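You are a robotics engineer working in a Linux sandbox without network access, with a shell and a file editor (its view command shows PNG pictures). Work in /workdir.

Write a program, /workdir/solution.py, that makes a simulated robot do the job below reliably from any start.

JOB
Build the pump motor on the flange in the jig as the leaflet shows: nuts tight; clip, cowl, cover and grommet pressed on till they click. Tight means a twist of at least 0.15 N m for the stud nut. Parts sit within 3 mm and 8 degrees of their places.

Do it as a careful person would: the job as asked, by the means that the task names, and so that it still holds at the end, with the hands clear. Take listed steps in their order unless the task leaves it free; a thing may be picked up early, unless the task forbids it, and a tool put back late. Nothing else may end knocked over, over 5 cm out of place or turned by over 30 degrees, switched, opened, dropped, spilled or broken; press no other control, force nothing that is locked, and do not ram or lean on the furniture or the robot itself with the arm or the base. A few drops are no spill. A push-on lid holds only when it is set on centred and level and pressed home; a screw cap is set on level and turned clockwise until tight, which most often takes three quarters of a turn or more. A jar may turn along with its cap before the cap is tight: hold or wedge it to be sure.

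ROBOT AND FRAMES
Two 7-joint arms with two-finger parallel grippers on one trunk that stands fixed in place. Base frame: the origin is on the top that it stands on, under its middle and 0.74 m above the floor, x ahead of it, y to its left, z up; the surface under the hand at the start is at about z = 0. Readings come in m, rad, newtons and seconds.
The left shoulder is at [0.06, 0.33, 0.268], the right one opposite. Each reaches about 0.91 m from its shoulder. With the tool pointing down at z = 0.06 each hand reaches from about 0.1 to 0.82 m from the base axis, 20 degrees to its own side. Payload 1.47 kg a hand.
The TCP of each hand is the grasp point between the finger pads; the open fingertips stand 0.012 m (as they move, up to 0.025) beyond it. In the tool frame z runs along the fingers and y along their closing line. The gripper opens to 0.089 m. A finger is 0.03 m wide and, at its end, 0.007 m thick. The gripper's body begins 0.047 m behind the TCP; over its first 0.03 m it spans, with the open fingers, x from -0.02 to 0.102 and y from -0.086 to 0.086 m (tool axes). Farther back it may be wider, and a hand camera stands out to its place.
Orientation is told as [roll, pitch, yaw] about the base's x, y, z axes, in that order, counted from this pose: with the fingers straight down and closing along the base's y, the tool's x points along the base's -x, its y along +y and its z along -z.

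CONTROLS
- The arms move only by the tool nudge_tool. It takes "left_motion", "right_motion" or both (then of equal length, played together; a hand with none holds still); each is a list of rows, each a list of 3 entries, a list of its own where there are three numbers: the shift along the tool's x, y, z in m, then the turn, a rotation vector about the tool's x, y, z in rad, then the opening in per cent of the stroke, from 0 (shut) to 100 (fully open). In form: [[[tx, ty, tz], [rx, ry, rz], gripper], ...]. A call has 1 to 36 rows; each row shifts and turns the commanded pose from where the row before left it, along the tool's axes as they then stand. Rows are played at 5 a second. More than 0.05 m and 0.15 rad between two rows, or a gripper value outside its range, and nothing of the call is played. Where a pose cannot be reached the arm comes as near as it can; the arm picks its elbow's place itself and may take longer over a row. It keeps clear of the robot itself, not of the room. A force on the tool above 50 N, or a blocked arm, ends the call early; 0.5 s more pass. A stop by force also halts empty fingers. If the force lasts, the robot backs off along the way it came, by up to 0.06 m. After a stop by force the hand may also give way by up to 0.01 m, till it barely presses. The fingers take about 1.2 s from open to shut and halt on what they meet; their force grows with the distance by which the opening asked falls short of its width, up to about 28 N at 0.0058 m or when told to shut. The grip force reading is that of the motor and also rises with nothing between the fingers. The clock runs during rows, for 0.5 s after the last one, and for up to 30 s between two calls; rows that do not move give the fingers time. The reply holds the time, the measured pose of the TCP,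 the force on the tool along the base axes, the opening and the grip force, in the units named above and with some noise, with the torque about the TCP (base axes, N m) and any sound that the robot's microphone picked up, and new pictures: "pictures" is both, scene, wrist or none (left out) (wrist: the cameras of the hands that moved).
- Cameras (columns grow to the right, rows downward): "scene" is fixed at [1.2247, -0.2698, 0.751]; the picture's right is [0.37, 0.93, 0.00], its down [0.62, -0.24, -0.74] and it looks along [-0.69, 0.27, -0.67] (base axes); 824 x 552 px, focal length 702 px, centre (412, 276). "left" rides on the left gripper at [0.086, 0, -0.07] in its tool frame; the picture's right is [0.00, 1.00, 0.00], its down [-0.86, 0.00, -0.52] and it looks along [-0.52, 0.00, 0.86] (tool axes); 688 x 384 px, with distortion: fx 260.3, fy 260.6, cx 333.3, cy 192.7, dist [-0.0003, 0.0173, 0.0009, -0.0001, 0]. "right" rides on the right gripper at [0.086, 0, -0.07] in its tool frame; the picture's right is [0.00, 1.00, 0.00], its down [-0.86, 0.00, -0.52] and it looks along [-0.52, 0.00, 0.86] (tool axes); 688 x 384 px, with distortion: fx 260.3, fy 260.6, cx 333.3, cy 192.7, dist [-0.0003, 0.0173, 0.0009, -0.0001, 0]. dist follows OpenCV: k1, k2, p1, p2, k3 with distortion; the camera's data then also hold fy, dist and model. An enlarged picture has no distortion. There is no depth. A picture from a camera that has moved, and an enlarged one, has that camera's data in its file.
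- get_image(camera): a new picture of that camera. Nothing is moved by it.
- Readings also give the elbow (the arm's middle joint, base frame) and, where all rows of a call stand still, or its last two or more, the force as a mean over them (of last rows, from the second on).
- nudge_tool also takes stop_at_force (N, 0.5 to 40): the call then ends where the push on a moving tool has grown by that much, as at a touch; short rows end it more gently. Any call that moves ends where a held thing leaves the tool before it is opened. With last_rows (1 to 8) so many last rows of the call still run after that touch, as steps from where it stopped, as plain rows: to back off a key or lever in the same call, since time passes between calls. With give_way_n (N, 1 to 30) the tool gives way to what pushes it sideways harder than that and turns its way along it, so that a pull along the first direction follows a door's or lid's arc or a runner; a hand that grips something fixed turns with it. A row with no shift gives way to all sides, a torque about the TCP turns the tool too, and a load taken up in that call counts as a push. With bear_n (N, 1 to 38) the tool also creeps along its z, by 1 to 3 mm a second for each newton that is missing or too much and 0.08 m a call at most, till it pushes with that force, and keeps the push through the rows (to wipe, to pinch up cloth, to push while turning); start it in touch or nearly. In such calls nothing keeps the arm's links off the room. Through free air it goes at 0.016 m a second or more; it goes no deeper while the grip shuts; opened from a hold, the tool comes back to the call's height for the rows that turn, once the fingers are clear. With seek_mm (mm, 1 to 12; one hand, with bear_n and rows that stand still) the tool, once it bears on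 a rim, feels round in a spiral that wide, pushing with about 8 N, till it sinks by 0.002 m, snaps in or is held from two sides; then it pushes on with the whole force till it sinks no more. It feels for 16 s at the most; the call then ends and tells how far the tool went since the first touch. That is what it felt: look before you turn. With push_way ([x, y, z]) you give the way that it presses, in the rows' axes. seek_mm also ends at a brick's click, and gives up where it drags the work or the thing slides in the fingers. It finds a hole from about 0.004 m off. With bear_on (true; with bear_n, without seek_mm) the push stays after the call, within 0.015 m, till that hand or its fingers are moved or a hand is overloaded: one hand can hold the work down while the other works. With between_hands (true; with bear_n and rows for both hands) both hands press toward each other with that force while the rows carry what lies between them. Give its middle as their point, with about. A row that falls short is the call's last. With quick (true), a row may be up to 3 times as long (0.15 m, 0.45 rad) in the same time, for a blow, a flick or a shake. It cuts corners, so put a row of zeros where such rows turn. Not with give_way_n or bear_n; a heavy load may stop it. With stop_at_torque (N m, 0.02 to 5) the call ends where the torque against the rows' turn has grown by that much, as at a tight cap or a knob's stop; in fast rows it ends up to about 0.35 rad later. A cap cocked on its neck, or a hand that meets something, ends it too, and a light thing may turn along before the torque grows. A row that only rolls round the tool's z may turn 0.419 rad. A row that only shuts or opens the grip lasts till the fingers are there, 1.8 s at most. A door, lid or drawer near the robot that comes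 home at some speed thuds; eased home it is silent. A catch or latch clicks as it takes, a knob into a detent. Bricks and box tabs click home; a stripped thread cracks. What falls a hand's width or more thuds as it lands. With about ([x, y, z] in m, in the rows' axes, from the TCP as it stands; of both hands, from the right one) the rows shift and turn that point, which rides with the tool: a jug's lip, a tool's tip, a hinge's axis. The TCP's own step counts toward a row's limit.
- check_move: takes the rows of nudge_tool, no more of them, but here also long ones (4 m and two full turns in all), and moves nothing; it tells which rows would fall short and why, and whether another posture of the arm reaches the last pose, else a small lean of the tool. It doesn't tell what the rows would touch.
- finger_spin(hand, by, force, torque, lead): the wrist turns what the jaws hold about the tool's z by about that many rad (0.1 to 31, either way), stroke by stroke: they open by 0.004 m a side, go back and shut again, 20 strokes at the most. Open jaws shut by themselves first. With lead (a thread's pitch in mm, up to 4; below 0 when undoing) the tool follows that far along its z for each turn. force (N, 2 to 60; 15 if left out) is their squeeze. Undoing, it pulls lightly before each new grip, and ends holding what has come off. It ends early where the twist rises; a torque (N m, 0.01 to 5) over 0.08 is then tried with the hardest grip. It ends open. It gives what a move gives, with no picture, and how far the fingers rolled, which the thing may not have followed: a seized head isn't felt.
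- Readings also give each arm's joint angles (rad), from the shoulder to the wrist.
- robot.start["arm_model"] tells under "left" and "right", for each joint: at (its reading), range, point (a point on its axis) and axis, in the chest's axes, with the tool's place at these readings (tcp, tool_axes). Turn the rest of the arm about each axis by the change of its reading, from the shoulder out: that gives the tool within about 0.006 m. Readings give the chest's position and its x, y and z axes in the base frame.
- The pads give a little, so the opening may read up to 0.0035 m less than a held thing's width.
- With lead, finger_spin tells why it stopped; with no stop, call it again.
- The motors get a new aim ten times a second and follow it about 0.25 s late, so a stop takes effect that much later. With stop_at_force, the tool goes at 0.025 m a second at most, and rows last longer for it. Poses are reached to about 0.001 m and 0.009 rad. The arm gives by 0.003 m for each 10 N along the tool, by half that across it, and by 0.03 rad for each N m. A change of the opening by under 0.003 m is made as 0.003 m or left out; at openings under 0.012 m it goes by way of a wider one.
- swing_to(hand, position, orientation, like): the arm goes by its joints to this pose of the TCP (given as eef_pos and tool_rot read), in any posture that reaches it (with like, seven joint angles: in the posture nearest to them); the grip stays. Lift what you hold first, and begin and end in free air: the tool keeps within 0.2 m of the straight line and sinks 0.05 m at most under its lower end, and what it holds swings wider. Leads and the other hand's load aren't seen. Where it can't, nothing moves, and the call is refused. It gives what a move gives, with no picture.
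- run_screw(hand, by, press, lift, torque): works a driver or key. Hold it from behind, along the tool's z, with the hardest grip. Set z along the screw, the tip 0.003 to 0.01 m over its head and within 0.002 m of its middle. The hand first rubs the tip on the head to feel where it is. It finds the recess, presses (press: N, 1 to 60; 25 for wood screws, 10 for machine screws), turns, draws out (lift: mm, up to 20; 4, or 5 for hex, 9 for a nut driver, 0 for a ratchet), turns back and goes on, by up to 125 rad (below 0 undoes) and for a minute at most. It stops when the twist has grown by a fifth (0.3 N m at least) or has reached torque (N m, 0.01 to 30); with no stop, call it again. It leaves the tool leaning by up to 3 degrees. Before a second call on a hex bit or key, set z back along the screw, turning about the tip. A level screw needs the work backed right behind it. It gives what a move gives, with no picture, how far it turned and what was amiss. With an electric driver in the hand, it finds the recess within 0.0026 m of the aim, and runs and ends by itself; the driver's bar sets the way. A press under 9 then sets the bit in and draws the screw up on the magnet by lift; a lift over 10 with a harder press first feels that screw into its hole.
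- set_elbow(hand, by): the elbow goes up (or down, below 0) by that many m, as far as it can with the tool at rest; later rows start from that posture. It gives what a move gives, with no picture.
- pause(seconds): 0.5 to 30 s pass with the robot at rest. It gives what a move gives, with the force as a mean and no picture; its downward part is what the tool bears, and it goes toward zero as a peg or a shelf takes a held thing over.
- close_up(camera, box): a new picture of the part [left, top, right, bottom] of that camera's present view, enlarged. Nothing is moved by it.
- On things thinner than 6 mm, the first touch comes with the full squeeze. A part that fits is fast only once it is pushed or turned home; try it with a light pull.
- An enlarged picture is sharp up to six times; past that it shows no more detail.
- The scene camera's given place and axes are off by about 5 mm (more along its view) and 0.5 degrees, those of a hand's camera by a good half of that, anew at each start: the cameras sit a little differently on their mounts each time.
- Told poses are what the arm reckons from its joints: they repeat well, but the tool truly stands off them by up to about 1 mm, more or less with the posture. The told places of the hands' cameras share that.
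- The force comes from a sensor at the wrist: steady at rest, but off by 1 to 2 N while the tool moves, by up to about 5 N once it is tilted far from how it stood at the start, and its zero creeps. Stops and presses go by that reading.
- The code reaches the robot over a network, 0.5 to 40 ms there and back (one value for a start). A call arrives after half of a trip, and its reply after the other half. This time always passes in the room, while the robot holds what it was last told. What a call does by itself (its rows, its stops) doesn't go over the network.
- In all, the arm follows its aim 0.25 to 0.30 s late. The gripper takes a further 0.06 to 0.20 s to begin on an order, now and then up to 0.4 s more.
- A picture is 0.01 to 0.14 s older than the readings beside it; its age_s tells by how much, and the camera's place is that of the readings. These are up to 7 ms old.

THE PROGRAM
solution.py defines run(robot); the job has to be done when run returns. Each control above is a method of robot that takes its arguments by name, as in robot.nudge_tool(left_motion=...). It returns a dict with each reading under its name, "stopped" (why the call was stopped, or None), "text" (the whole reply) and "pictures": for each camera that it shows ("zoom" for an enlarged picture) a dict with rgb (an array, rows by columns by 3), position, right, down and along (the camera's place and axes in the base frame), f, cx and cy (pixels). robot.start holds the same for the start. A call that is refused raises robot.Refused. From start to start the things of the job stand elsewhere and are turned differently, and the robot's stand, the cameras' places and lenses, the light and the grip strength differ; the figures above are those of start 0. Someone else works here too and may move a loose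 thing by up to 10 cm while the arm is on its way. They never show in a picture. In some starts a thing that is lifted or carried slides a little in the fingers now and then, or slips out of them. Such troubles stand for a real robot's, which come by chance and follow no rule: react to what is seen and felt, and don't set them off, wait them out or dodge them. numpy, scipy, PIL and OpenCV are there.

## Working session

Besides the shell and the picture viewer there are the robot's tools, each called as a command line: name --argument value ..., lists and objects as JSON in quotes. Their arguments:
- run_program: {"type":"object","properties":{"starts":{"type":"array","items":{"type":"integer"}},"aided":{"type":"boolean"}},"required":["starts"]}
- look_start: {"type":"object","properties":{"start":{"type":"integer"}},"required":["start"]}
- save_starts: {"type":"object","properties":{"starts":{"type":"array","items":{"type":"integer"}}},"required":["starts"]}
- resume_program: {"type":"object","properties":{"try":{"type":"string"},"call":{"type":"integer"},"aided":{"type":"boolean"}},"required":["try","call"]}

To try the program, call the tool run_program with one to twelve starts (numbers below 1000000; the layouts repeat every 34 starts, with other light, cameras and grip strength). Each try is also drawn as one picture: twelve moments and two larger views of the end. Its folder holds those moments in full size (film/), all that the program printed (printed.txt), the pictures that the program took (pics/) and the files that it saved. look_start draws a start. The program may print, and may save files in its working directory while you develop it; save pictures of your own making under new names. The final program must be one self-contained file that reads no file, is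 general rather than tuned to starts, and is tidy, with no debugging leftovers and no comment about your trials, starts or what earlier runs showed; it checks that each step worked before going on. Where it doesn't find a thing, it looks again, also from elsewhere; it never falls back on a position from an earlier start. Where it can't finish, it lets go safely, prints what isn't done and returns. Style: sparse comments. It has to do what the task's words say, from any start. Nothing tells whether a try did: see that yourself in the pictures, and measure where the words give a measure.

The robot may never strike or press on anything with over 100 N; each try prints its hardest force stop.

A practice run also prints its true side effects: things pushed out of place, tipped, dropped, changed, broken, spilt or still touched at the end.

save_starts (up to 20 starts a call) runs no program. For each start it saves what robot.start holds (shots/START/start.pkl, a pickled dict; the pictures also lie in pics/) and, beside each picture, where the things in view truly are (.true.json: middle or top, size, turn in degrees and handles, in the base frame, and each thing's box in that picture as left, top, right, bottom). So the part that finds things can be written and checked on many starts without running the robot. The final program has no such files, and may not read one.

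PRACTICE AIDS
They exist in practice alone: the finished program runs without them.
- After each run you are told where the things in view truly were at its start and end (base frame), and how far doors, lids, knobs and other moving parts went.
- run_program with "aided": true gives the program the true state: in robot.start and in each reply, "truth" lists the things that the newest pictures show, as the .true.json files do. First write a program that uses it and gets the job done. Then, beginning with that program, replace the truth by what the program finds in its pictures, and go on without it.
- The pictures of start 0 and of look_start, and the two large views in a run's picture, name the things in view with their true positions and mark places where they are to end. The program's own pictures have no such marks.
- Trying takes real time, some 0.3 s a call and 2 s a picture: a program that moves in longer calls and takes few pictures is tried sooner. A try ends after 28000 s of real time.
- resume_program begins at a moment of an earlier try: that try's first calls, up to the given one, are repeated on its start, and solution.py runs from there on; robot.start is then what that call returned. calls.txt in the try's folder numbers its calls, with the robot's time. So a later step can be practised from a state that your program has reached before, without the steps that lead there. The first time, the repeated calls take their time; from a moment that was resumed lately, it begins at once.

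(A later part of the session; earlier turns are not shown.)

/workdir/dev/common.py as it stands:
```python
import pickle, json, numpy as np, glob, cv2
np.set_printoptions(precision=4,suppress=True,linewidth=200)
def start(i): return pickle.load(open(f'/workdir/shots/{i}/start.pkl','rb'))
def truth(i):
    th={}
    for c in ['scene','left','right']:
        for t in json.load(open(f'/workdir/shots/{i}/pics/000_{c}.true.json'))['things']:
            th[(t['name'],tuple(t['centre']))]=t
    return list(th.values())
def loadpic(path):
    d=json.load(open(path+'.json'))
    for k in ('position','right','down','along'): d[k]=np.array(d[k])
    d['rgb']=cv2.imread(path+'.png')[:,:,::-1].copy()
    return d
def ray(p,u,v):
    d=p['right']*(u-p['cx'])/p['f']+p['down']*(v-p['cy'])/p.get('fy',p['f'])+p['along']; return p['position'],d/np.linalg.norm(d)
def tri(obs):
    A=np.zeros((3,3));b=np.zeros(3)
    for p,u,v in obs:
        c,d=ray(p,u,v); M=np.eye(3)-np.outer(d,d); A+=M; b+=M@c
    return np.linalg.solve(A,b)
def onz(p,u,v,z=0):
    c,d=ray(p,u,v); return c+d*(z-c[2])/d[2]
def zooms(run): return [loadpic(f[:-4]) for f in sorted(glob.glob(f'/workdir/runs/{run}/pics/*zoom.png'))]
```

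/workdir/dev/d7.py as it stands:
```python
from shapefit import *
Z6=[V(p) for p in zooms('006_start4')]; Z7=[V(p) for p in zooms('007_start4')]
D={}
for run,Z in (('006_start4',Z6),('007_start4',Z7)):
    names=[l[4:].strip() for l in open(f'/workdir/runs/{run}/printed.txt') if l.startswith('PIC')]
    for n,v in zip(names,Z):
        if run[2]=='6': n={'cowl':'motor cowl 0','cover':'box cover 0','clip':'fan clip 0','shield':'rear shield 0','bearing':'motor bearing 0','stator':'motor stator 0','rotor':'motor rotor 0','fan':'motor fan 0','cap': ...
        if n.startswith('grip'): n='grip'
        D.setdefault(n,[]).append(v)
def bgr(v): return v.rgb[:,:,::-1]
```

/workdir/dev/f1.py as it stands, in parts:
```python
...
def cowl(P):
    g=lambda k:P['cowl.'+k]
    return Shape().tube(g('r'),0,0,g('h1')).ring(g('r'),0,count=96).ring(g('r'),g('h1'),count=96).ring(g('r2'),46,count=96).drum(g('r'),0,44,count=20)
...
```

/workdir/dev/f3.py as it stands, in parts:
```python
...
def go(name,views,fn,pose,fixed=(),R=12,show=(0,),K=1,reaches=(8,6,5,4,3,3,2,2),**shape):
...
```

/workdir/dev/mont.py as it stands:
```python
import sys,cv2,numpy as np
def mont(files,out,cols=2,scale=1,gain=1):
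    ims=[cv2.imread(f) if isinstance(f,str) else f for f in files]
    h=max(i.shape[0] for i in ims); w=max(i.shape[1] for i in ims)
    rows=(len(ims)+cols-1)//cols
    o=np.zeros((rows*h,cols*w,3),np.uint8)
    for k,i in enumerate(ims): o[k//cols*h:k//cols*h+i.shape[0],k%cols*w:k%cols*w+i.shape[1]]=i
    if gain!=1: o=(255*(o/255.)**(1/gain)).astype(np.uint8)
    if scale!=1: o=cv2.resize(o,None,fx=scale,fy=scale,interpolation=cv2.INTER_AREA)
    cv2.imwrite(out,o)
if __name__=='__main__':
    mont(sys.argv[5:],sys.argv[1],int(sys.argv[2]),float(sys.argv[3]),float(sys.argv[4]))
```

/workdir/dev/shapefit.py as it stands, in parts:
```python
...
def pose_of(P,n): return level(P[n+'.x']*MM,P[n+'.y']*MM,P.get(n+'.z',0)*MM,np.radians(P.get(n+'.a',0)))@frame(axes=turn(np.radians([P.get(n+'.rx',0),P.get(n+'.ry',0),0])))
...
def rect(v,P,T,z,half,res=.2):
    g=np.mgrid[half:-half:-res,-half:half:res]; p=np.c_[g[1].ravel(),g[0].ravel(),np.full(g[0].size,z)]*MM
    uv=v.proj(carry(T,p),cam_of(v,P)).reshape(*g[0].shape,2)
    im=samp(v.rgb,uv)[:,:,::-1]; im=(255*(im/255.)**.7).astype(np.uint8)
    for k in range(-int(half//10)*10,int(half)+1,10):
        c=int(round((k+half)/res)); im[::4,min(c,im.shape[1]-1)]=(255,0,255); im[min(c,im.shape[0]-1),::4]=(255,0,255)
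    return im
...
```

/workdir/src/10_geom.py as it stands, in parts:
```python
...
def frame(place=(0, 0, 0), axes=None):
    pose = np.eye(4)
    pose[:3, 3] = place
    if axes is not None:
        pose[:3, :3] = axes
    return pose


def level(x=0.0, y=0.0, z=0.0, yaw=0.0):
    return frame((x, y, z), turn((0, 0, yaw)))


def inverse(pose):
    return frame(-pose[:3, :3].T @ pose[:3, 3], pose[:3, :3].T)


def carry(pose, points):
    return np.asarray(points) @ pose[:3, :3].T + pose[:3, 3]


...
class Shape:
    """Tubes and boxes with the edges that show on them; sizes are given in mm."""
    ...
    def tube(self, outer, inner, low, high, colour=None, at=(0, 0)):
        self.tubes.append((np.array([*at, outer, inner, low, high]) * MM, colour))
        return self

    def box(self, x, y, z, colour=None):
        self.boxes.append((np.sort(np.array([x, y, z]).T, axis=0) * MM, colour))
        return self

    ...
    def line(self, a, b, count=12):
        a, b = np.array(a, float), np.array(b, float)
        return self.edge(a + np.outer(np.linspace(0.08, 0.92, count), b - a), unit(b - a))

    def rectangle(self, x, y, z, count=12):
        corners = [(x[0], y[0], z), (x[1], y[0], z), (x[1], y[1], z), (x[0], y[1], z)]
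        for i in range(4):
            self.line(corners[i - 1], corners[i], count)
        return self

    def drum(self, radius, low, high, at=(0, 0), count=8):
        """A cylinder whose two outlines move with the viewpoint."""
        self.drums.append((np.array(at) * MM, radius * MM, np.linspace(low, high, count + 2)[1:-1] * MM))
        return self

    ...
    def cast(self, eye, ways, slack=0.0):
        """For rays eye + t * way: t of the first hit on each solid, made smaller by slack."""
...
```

View /workdir/pics/a2.png

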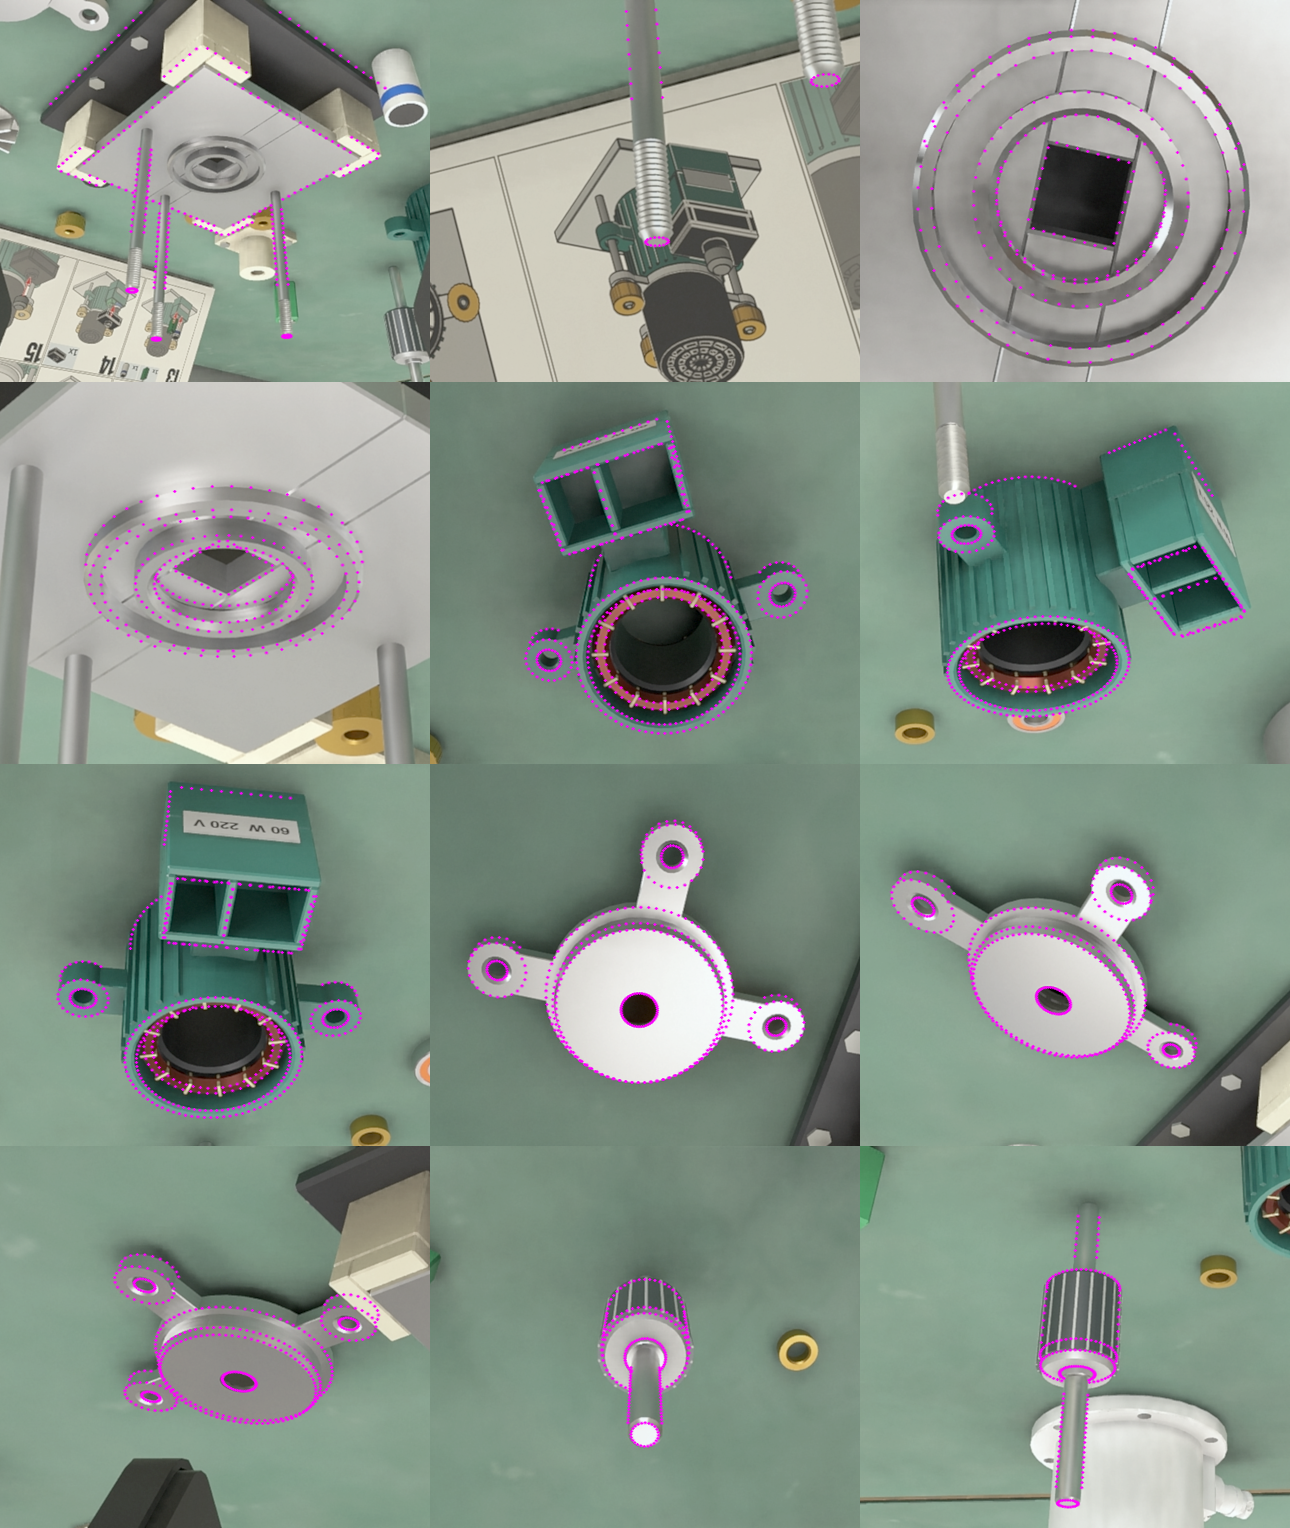

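```bash
cd /workdir/dev; cat > f4.py <<'EOF'
from f3 import *
import f3
S=((46,0),(-46,0),(0,46))
def stator(g):
    s=Shape().tube(g.ro,g.ri,0,60).ring(g.ro,60,count=80).ring(g.ri,60,count=80).box((-g.bx,g.bx),(g.y0,g.y1),(0,g.bh)).rectangle((-g.bx,g.bx),(g.y0,g.y1),g.bh).rectangle((-g.bx,g.bx),(g.y0,g.y1),0)
    s.rectangle((g.a0,g.a1),(g.b0,g.b1),g.bh,8).rectangle((g.a2,g.a3),(g.b0,g.b1),g.bh,8).ring(g.w0,g.wh).ring(g.w1,g.wh).box((-11,11),(-45,-28),(0,38))
    for a in (-1,1): s.tube(g.er,3.5,g.e0,g.eh,at=(a*46,0)).box((a*28,a*40),(-7,7),(g.e0,g.eh)).ring(g.er,g.eh,(a*46,0),24).ring(g.er,g.e0,(a*46,0),24).ring(g.ei,g.eh,(a*46,0),24)
    return s
P=go('st',D['motor stator 0'],stator,dict(x=223.45,y=15.8,a=-15.6),R=0,ro=29,ri=26.1,bx=23,y0=-68,y1=-40.5,bh=52,a0=-20.7,a1=1.2,a2=4,a3=20.7,b0=-65.3,b1=-43.4,w0=20.9,w1=23.7,wh=54,er=9,ei=4.67,e0=24,eh=34,show=(5,),reaches=(3,3,3,2,2))
P1=dict(P)
def shield(g):
    s=Shape().tube(g.r1,0,g.h0,g.h1).tube(g.r2,0,0,18).ring(g.r1,g.h1,count=80).ring(g.r3,20,count=80).ring(g.ri,20).ring(g.r2,g.h2,count=80)
    for at in S: s.tube(9,3.5,g.h0,g.h1,at=at).ring(g.er,g.h1,at,24).ring(g.ei,g.h1,at,24).ring(g.er,g.h0,at,24)
    s.box((-40,40),(-7,7),(g.h0,g.h1)).box((-7,7),(0,40),(g.h0,g.h1))
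    return s
go('sh',D['rear shield 0'],shield,dict(x=474.88,y=-221.76,a=134.7),R=0,r1=30,h1=11,h0=5,r2=27.3,h2=18,r3=26,ri=5.7,er=9,ei=4.7,show=(5,),reaches=(3,3,3,2,2))
def ring(g): return Shape().tube(g.r,g.ri-1,g.z0,g.h).ring(g.r,g.h).ring(g.ri,g.h).ring(g.r,g.z0).drum(g.r,g.z0,g.h)
go('sp',D['bearing spacer 0'],ring,dict(x=162,y=138),r=9,ri=6.2,h=8,z0=0,show=(1,))
go('nut',D['stud nut 2'],ring,dict(x=362,y=19),r=11,ri=4.2,h=14,z0=4,show=(2,))
go('seal',D['dust seal 0'],ring,dict(x=475,y=-41),r=10,ri=6.2,h=8,z0=0,show=(2,))
def brg(g): return Shape().tube(13,5,0,7.5).ring(10.71,8).ring(7.26,8).ring(g.r,8).ring(g.ri,8).ring(13,g.z0).ring(13,g.z1)
go('b',D['motor bearing 0'],brg,dict(x=270.4,y=-199.5),r=12.3,ri=6,z0=.7,z1=7.3,show=(1,),R=0,reaches=(4,3,3,2))
def clip(g): return Shape().tube(g.r,0,0,g.h).ring(g.r,g.h).ring(g.rt,12).ring(g.r,0).drum(g.r,0,g.h)
go('cl',D['fan clip 0'],clip,dict(x=352.6,y=-289.7),r=9,h=11,rt=8,show=(2,))
def fan(g):
    s=Shape().tube(g.r,0,0,g.h0).tube(g.rh,5,0,12).ring(g.r,0,count=60).ring(g.r,g.h0,count=60).ring(g.rh,12).ring(g.ri,12)
    return s
go('fan',D['motor fan 0'],fan,dict(x=536,y=-101),r=24,h0=2,rh=9,ri=6.2,show=(0,))
def cap(g): return Shape().tube(g.r,0,0,g.h1).ring(g.r1,g.h).ring(g.r,g.h1).drum(g.r,2,36).ring(g.r,g.b0).ring(g.r,g.b1).ring(g.r,g.z0)
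go('cap',D['motor capacitor 0'],cap,dict(x=292,y=-136.8),r=10.1,r1=8.5,h=37.3,h1=36.5,b0=24,b1=31,z0=1,show=(4,))
def con(g): return Shape().box((-g.w,g.w),(-g.l,g.l),(0,g.h)).rectangle((-g.w,g.w),(-g.l,g.l),g.h).rectangle((-g.w,g.w),(-g.l,g.l),g.z0).ring(g.r,g.hs,(0,g.s),12).ring(g.r,g.hs,(0,-g.s),12)
go('con',D['connector block 0'],con,dict(x=341,y=173,a=87),w=7,l=10,h=33,z0=1,r=2.6,hs=36,s=5,show=(2,))
def grom(g): return Shape().tube(g.r,0,g.z0,g.h1).ring(g.r,g.h1).ring(g.rt,g.h).ring(g.r,g.z0).drum(g.r,g.z0,g.h1)
go('gr',[D['grommet 0'][3],D['grommet 0'][5],Z6[0],Z6[4]],grom,dict(x=262.6,y=-282),r=9,h1=13,rt=5,h=16,z0=6,show=(0,))
def cover(g): return Shape().box((-g.l,g.l),(-g.w,g.w),(0,g.h)).rectangle((-g.l,g.l),(-g.w,g.w),g.h).tube(g.r,5,g.h,g.hr).ring(g.r,g.hr).ring(g.ri,g.hr).ring(g.r,g.h).rectangle((-g.l0,g.l0),(-g.w0,g.w0),0)
go('cv',D['box cover 0'],cover,dict(x=613.63,y=-365.41,a=-55.78),l=25.5,w=16.2,h=18.9,r=8,ri=5.6,hr=25,l0=25.4,w0=16.6,show=(1,),R=0)
mont(ims,'../pics/a2.png',4,scale=.85)
v=D['motor rotor 0'][3]; e=v.told[:3,3]-[.24107,.14064,0]; a=np.arctan2(e[1],e[0])
A=np.array([[0,0,1],[1,0,0],[0,1,0.]])
T=level(.24107,.14064,.07,a)@frame(axes=A)
mont([rect(D['motor stator 0'][1],P1,pose_of(P1,'st')@level(0,-.05),52,30,.12),rect(v,P1,T,0,70,.28)],'../pics/b2.png')
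EOF
python3 f4.py
```

```text
rms 0.2924431353051954 inl 0.827538726333907
st.x=223.46  st.y=15.80  st.a=-15.60  st.ro=30.06  st.ri=26.14  st.bx=22.87  st.y0=-68.28  st.y1=-41.74  st.bh=50.29  st.a0=-21.41  st.a1=1.02  st.a2=3.25  st.a3=21.03  st.b0=-65.32  st.b1=-42.35  st.w0=20.84  st.w1=23.70  st.wh=53.80  st.er=9.00  st.ei=4.67  st.e0=24.13  st.eh=33.82
rms 0.3690078448188097 inl 0.7924460431654676
sh.x=474.85  sh.y=-221.76  sh.a=134.70  sh.r1=30.07  sh.h1=11.85  sh.h0=6.24  sh.r2=27.25  sh.h2=17.92  sh.r3=26.03  sh.ri=5.68  sh.er=9.03  sh.ei=4.60
rms 0.23460229026713544 inl 0.9563106796116505
sp.x=162.33  sp.y=137.99  sp.r=9.01  sp.ri=5.91  sp.h=8.44  sp.z0=0.53
rms 0.349932809160043 inl 0.7575757575757576
nut.x=361.78  nut.y=19.37  nut.r=11.13  nut.ri=4.13  nut.h=13.71  nut.z0=3.69
rms 0.3627071802643741 inl 0.7180851063829787
seal.x=474.83  seal.y=-40.47  seal.r=9.96  seal.ri=5.85  seal.h=7.95  seal.z0=-0.13
rms 0.2602304352367194 inl 0.9288486416558862
b.x=270.38  b.y=-199.51  b.r=12.54  b.ri=5.83  b.z0=0.37  b.z1=7.23
rms 0.43178017087139464 inl 0.5684523809523809
cl.x=352.99  cl.y=-289.98  cl.r=9.08  cl.h=10.75  cl.rt=8.12
rms 0.34525112094815746 inl 0.6375
fan.x=535.94  fan.y=-101.16  fan.r=24.53  fan.h0=1.99  fan.rh=9.05  fan.ri=5.21
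rms 0.33002838204740254 inl 0.692025664527956
cap.x=292.08  cap.y=-136.78  cap.r=10.25  cap.r1=8.57  cap.h=37.24  cap.h1=36.93  cap.b0=25.76  cap.b1=31.86  cap.z0=1.02
rms 0.26985891594558087 inl 0.8415094339622642
con.x=340.92  con.y=173.12  con.a=87.63±0.2  con.w=6.82  con.l=9.69  con.h=34.66  con.z0=1.11  con.r=2.70  con.hs=37.66  con.s=4.78
rms 0.28914302174806067 inl 0.8292682926829268
gr.x=259.60  gr.y=-284.61  gr.r=9.03  gr.h1=12.86  gr.rt=6.16  gr.h=16.23  gr.z0=4.79
rms 0.3354326783288038 inl 0.7614138438880707
cv.x=613.82  cv.y=-365.70  cv.a=-55.78  cv.l=25.16  cv.w=16.18  cv.h=18.89  cv.r=8.42  cv.ri=4.88  cv.hr=24.27  cv.l0=25.73  cv.w0=16.67
```

View /workdir/pics/a2.png

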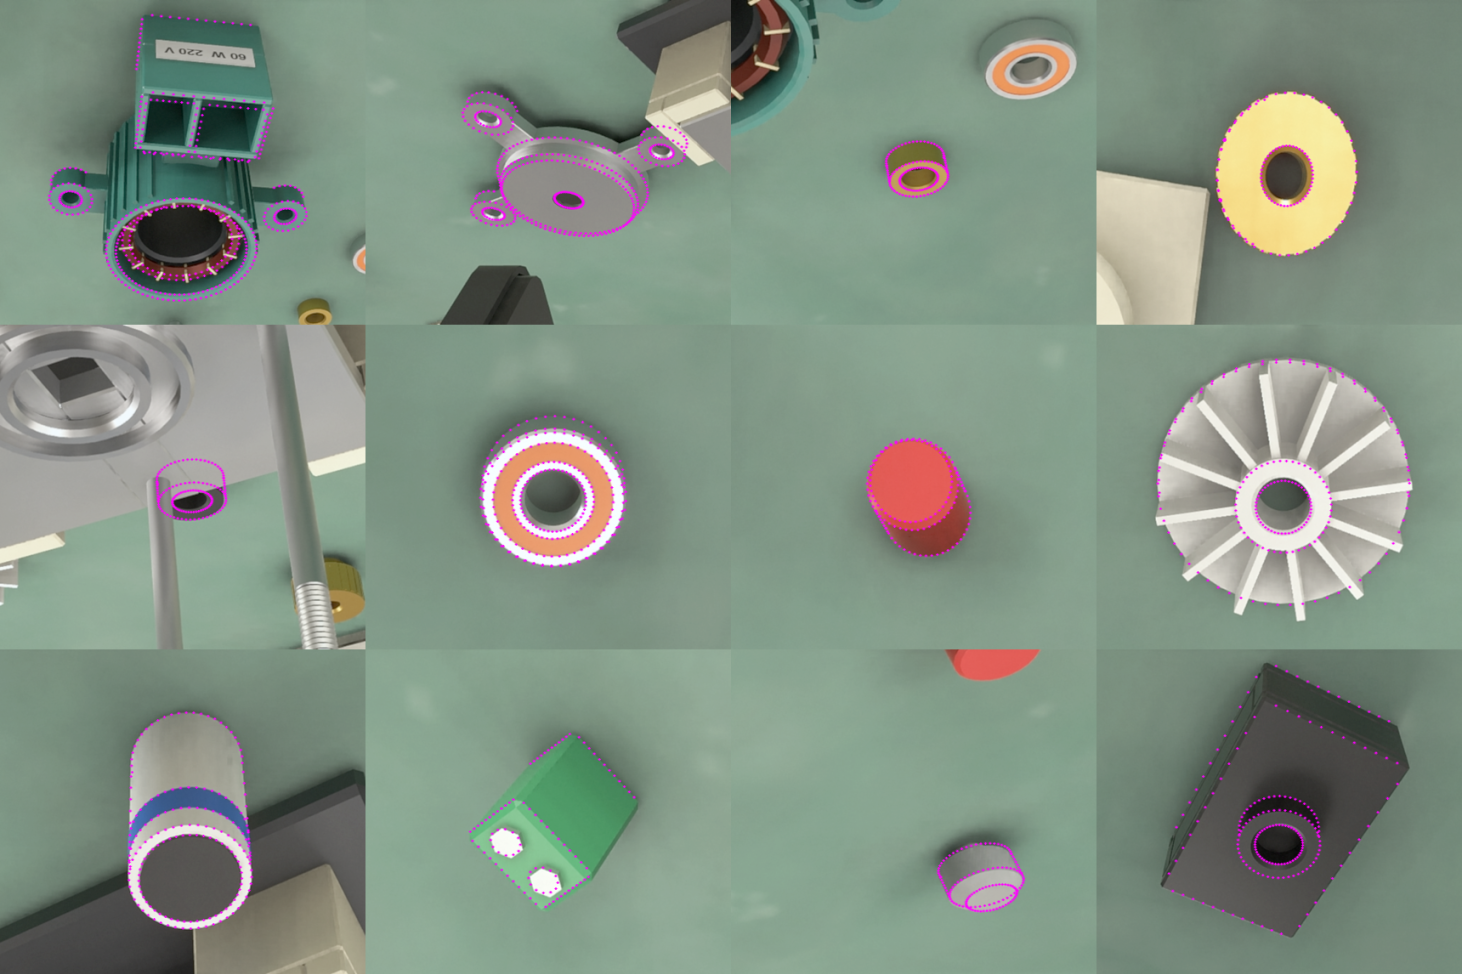

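View /workdir/pics/b2.png

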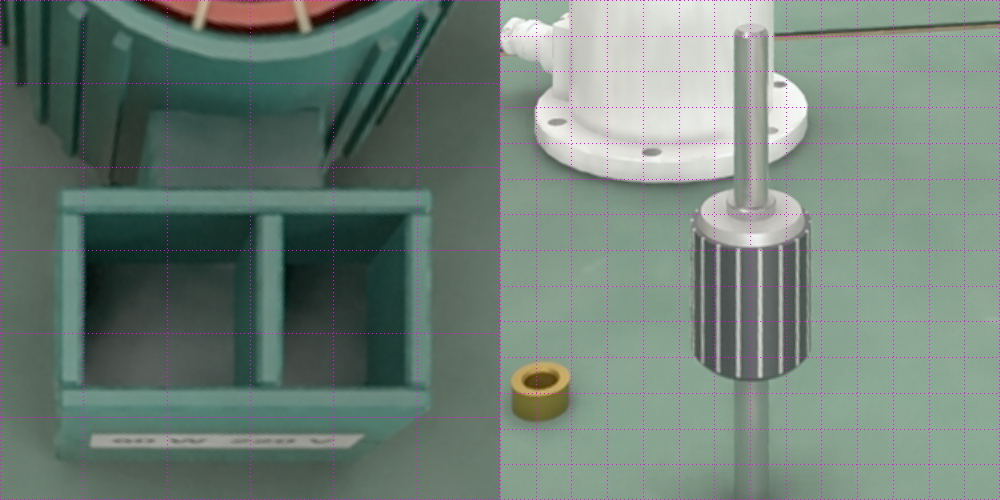

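```bash
cd /workdir
cat > src/20_shapes.py <<'EOF'
# ---------------------------------------------------------------- the things, each on its own foot

FLANGE = 42
STUDS = ((46, 0), (-46, 0), (0, 46))
BOX_Y = -54.8


def ring_shape(outer, mouth, low, high, colour):
    shape = Shape().tube(outer, mouth - 0.8, low, high, colour).drum(outer, low, high)
    return shape.ring(outer, high).ring(mouth, high, count=32).ring(outer, low)


def jig_shape():
    shape = Shape().box((-75, 75), (-75, 75), (0, 6), "plate").rectangle((-75, 75), (-75, 75), 0)
    shape.box((-55, 55), (-55, 55), (34, FLANGE), "steel").rectangle((-55, 55), (-55, 55), FLANGE - 0.2, 24)
    shape.tube(26.5, 23.4, FLANGE, 46, "steel").tube(16.9, 13.4, FLANGE, 46, "steel")
    for a in (-1, 1):
        for b in (-1, 1):
            shape.box((a * 34, a * 63), (b * 34, b * 63), (6, 41), "beige")
            shape.line((a * 63.1, b * 35, 40.8), (a * 63.1, b * 62, 40.8), 6)
            shape.line((a * 35, b * 63.1, 40.8), (a * 62, b * 63.1, 40.8), 6)
    for at in STUDS:
        shape.tube(3, 0, FLANGE, 123.4, None, at).drum(2.8, 50, 104, at, 12).ring(2, 123.4, at, 12)
    return shape


def bearing_shape():
    shape = Shape().tube(13, 10.7, 0, 8, "steel").tube(10.7, 7.25, 0, 8, "orange").tube(7.25, 5, 0, 8, "steel")
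    shape.tube(12, 6, 0, 7.5).drum(13, 0.7, 7.3)
    return shape.ring(10.71, 8).ring(7.26, 8).ring(12.5, 8).ring(5.83, 8, count=32).ring(13, 0.4, count=32)


def stator_shape():
    shape = Shape().tube(30, 26.1, 0, 60, "teal").ring(30.05, 60, count=80).ring(26.14, 60, count=80)
    shape.tube(31, 26.1, 3, 56, "teal").ring(30.05, 0).tube(26.1, 17, 10, 48, "black")
    shape.tube(23.7, 20.8, 48, 53.8, "copper").ring(20.84, 53.8).ring(23.7, 53.8)
    shape.box((-11, 11), (-42, -29), (4, 38), "teal").box((-22.5, 22.5), (-68, -41.6), (0, 20), "teal")
    for x in ((-22.5, -20), (1, 4), (20, 22.5)):
        shape.box(x, (-68, -41.6), (0, 50), "teal")
    for y in ((-68, -65.4), (-44.2, -41.6)):
        shape.box((-22.5, 22.5), y, (0, 50), "teal")
    shape.rectangle((-22.5, 22.5), (-68, -41.6), 50).rectangle((-22.5, 22.5), (-68, -41.6), 0, 8)
    shape.rectangle((-20, 1), (-65.4, -44.2), 50, 8).rectangle((4, 20), (-65.4, -44.2), 50, 8)
    for a in (-1, 1):
        at = (a * 46, 0)
        shape.tube(9, 3.6, 24, 34, "teal", at).box((a * 29, a * 41), (-7, 7), (24, 34), "teal")
        shape.ring(9, 33.9, at, 24).ring(9, 24.1, at, 16).ring(4.67, 33.9, at, 24)
    return shape


def rotor_shape():
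    shape = Shape().tube(4.8, 0, 0, 132, "steel").tube(16, 0, 42, 76, "ribbed").tube(14.8, 0, 76, 78.2, "steel")
    shape.tube(7, 0, 37, 81, "steel").drum(4.78, 2, 36).drum(4.78, 84, 130, count=14).drum(16.2, 42, 76, count=12)
    return shape.ring(16, 42).ring(15, 78.2).ring(7, 81, count=24).ring(3.8, 132, count=24).ring(4.8, 131, count=24)


def shield_shape():
    shape = Shape().tube(26, 5.7, 0, 20, "steel").tube(27.2, 5.7, 6, 18, "steel").tube(30, 5.7, 6, 12, "steel")
    shape.ring(30.05, 12, count=64).ring(26.03, 20, count=80).ring(5.68, 20, count=32).ring(27.25, 18)
    shape.box((29, 41), (-7, 7), (6, 12), "steel").box((-41, -29), (-7, 7), (6, 12), "steel")
    shape.box((-7, 7), (29, 41), (6, 12), "steel")
    for at in STUDS:
        shape.tube(9, 3.6, 6, 12, "steel", at).ring(9.03, 12, at, 32).ring(4.6, 12, at, 24).ring(9.03, 6.2, at, 16)
    return shape


def fan_shape():
    shape = Shape().tube(24.5, 5, 0, 2, "white").tube(9, 5, 0, 12, "white").tube(24, 5, 0, 11, "white")
    return shape.ring(9.05, 12, count=64).ring(6.1, 12).ring(24.5, 2, count=80).ring(24.5, 0)


def cowl_shape():
    shape = Shape().tube(30, 0, 0, 43, "black").tube(28, 0, 0, 46, "black").drum(30, 0, 43, count=16)
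    return shape.ring(30, 0, count=80).ring(30, 43, count=64).ring(28, 46, count=80)


def capacitor_shape():
    shape = Shape().tube(10, 0, 0, 37, "white").tube(10.25, 0, 25.8, 31.9, "blue").tube(8.5, 0, 0, 37.4, "black")
    shape.drum(10.1, 2, 36).ring(8.57, 37.3).ring(10.2, 36.9).ring(10.1, 1)
    return shape.ring(10.25, 25.8).ring(10.25, 31.9)


def connector_shape():
    shape = Shape().box((-7, 7), (-10, 10), (0, 35), "green")
    shape.rectangle((-6.8, 6.8), (-9.7, 9.7), 34.7).rectangle((-6.8, 6.8), (-9.7, 9.7), 1.1)
    for a in (-1, 1):
        shape.tube(2.7, 0, 35, 37.6, "steel", (0, a * 4.8)).ring(2.7, 37.6, (0, a * 4.8), 12)
        shape.line((a * 6.7, -9.7, 1), (a * 6.7, -9.7, 35), 8).line((a * 6.7, 9.7, 1), (a * 6.7, 9.7, 35), 8)
    return shape


def cover_shape():
    shape = Shape().box((-25.6, 25.6), (-16.5, 16.5), (0, 19), "black").tube(8.4, 4.9, 19, 25, "black")
    shape.rectangle((-25.4, 25.4), (-16.2, 16.2), 18.9, 20).rectangle((-25.6, 25.6), (-16.6, 16.6), 0, 20)
    for a in (-1, 1):
        shape.line((a * 25.6, -16.5, 0), (a * 25.6, -16.5, 19), 5).line((a * 25.6, 16.5, 0), (a * 25.6, 16.5, 19), 5)
    return shape.ring(8.4, 24.8, count=32).ring(5.7, 24.8, count=32)


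def cap_shape(radius, low, shoulder, crown, high, colour):
    shape = Shape().tube(radius, 0, low, shoulder, colour).tube(crown, 0, low, high, colour)
    return shape.drum(radius, low, shoulder).ring(radius, shoulder).ring(crown, high).ring(radius, low)


def holder_shape(plate, thick, radius, bore, high):
    x, y = (-plate[0] / 2, plate[0] / 2), (-plate[1] / 2, plate[1] / 2)
    shape = Shape().box(x, y, (0, thick), "beige").tube(radius, bore, 0, high, "beige")
    return shape.rectangle(x, y, thick).ring(radius, high).ring(bore, high, count=24)


SHAPES = {
    "jig": jig_shape(),
    "stator": stator_shape(),
    "cowl": cowl_shape(),
    "shield": shield_shape(),
    "rotor": rotor_shape(),
    "stand": holder_shape((52, 44), 6, 13, 6, 32),
    "fan": fan_shape(),
    "cover": cover_shape(),
    "socket": holder_shape((42, 32), 2, 8.5, 5.5, 8),
    "capacitor": capacitor_shape(),
    "connector": connector_shape(),
    "bearing": bearing_shape(),
    "nut": ring_shape(11.1, 4.13, 3.8, 14, "brass").tube(7, 3.3, 0, 4),
    "clip": cap_shape(9, 0, 11, 8.1, 12, "red"),
    "seal": ring_shape(10, 5.85, 0, 8, "black"),
    "spacer": ring_shape(9, 5.9, 0, 8, "brass"),
    "grommet": cap_shape(9, 5, 13, 6.1, 16.2, "grey").tube(4.7, 0, 0, 6),
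}


EOF
cd dev; cat > col.py <<'EOF'
from common import *
for f in ('10_geom','20_shapes'): exec(open(f'/workdir/src/{f}.py').read())
NM={'motor bearing':'bearing','motor stator':'stator','motor rotor':'rotor','bearing spacer':'spacer','rear shield':'shield','dust seal':'seal','motor fan':'fan','motor capacitor':'capacitor','connector block':'connector','stud nut':'nut','fan clip':'clip','motor cowl':'cowl','box cover':'cover'}
def tpose(t):
    n=NM[t['name']]; T=level(*t['centre'][:2],0,np.radians(t['yaw']))
    return n,T@level(0,{'stator':.0185,'shield':-.0125}.get(n,0))
def bench(rgb):
    c=rgb[::4,::4].reshape(-1,3).astype(float)+4; l=np.log(c); ok=(l[:,1]-l[:,0]>.17)&(l[:,1]-l[:,2]>.03)&(l[:,1]-l[:,0]<.8)
    return np.median(l[ok],0),ok.mean()
if __name__=='__main__':
    S={}
    for i in range(20):
        p=start(i)['pictures']['scene']; b,fr=bench(p['rgb']); L=np.log(p['rgb']+4.)-b
        print(i,np.exp(b).round(),(b[[0,2]]-b[1]).round(2),round(fr,2),[ (np.exp(bench(start(i)['pictures'][c]['rgb'])[0]).round()) for c in ('left','right') if i])
        for t in json.load(open(f'/workdir/shots/{i}/pics/000_scene.true.json'))['things']:
            n,T=tpose(t); x0,y0,x1,y1=t['box']; A=np.c_[p['right'],p['down'],p['along']]
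            x=(np.array(t['centre'])-p['position'])@A; uv=x[:2]/x[2]*p['f']+[p['cx'],p['cy']]; off=np.array([x0+x1,y0+y1])/2-uv
            v,u=np.mgrid[max(y0,0):min(y1,551),max(x0,0):min(x1,823)].reshape(2,-1)
            d=np.c_[(u+.5-off[0]-p['cx'])/p['f'],(v+.5-off[1]-p['cy'])/p['f'],np.ones(len(u))]@A.T
            B=inverse(T); e=carry(B,p['position']); w=d@B[:3,:3].T; sh=SHAPES[n]; h=sh.cast(e,w); k=h.argmin(0); tt=h.min(0)
            sol=sh.tubes+sh.boxes
            for j,(g,c) in enumerate(sol):
                m=(k==j)&np.isfinite(tt); top=(e[2]+tt[m]*w[m,2])>g.ravel()[-1]-1e-5
                for nm,mm in ((f'{c} top',top),(f'{c} side',~top)):
                    if c and mm.sum()>5: S.setdefault(nm,[]).append(np.median(L[v[m][mm],u[m][mm]],0))
    for k in sorted(S):
        a=np.array(S[k]); f=np.c_[a[:,0]-a[:,1],a[:,2]-a[:,1],a[:,1]]
        print(k.ljust(12),len(f),np.median(f,0).round(2),np.percentile(f,10,0).round(2),np.percentile(f,90,0).round(2))
EOF
python3 col.py
```

```text
0 [ 91. 113.  93.] [-0.22 -0.19] 0.52 []
1 [ 97. 124. 111.] [-0.25 -0.11] 0.48 [array([114., 145., 131.]), array([139., 176., 154.])]
2 [ 80. 101.  87.] [-0.23 -0.15] 0.55 [array([120., 145., 119.]), array([117., 143., 122.])]
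3 [ 89. 114. 107.] [-0.25 -0.06] 0.53 [array([ 92., 123., 116.]), array([ 91., 120., 110.])]
4 [111. 136. 112.] [-0.2  -0.19] 0.25 [array([105., 131., 110.]), array([102., 129., 108.])]
5 [ 85. 112.  98.] [-0.28 -0.13] 0.46 [array([ 92., 115.,  98.]), array([ 86., 108.,  94.])]
6 [ 92. 118. 101.] [-0.25 -0.16] 0.53 [array([ 86., 112.,  96.]), array([104., 135., 116.])]
7 [ 89. 112.  93.] [-0.23 -0.19] 0.5 [array([ 85., 110.,  95.]), array([103., 126., 102.])]
8 [ 90. 116. 100.] [-0.25 -0.15] 0.32 [array([111., 148., 132.]), array([117., 156., 137.])]
9 [ 89. 119. 110.] [-0.29 -0.08] 0.48 [array([ 86., 115., 106.]), array([ 83., 128., 123.])]
10 [104. 134. 113.] [-0.25 -0.17] 0.42 [array([124., 154., 130.]), array([111., 142., 121.])]
11 [ 77. 100.  86.] [-0.26 -0.15] 0.47 [array([ 87., 112.,  96.]), array([ 94., 115.,  95.])]Traceback (most recent call last):
  File "/workdir/dev/col.py", line 16, in <module>
    n,T=tpose(t); x0,y0,x1,y1=t['box']; A=np.c_[p['right'],p['down'],p['along']]
                              ~^^^^^^^
KeyError: 'box'
```

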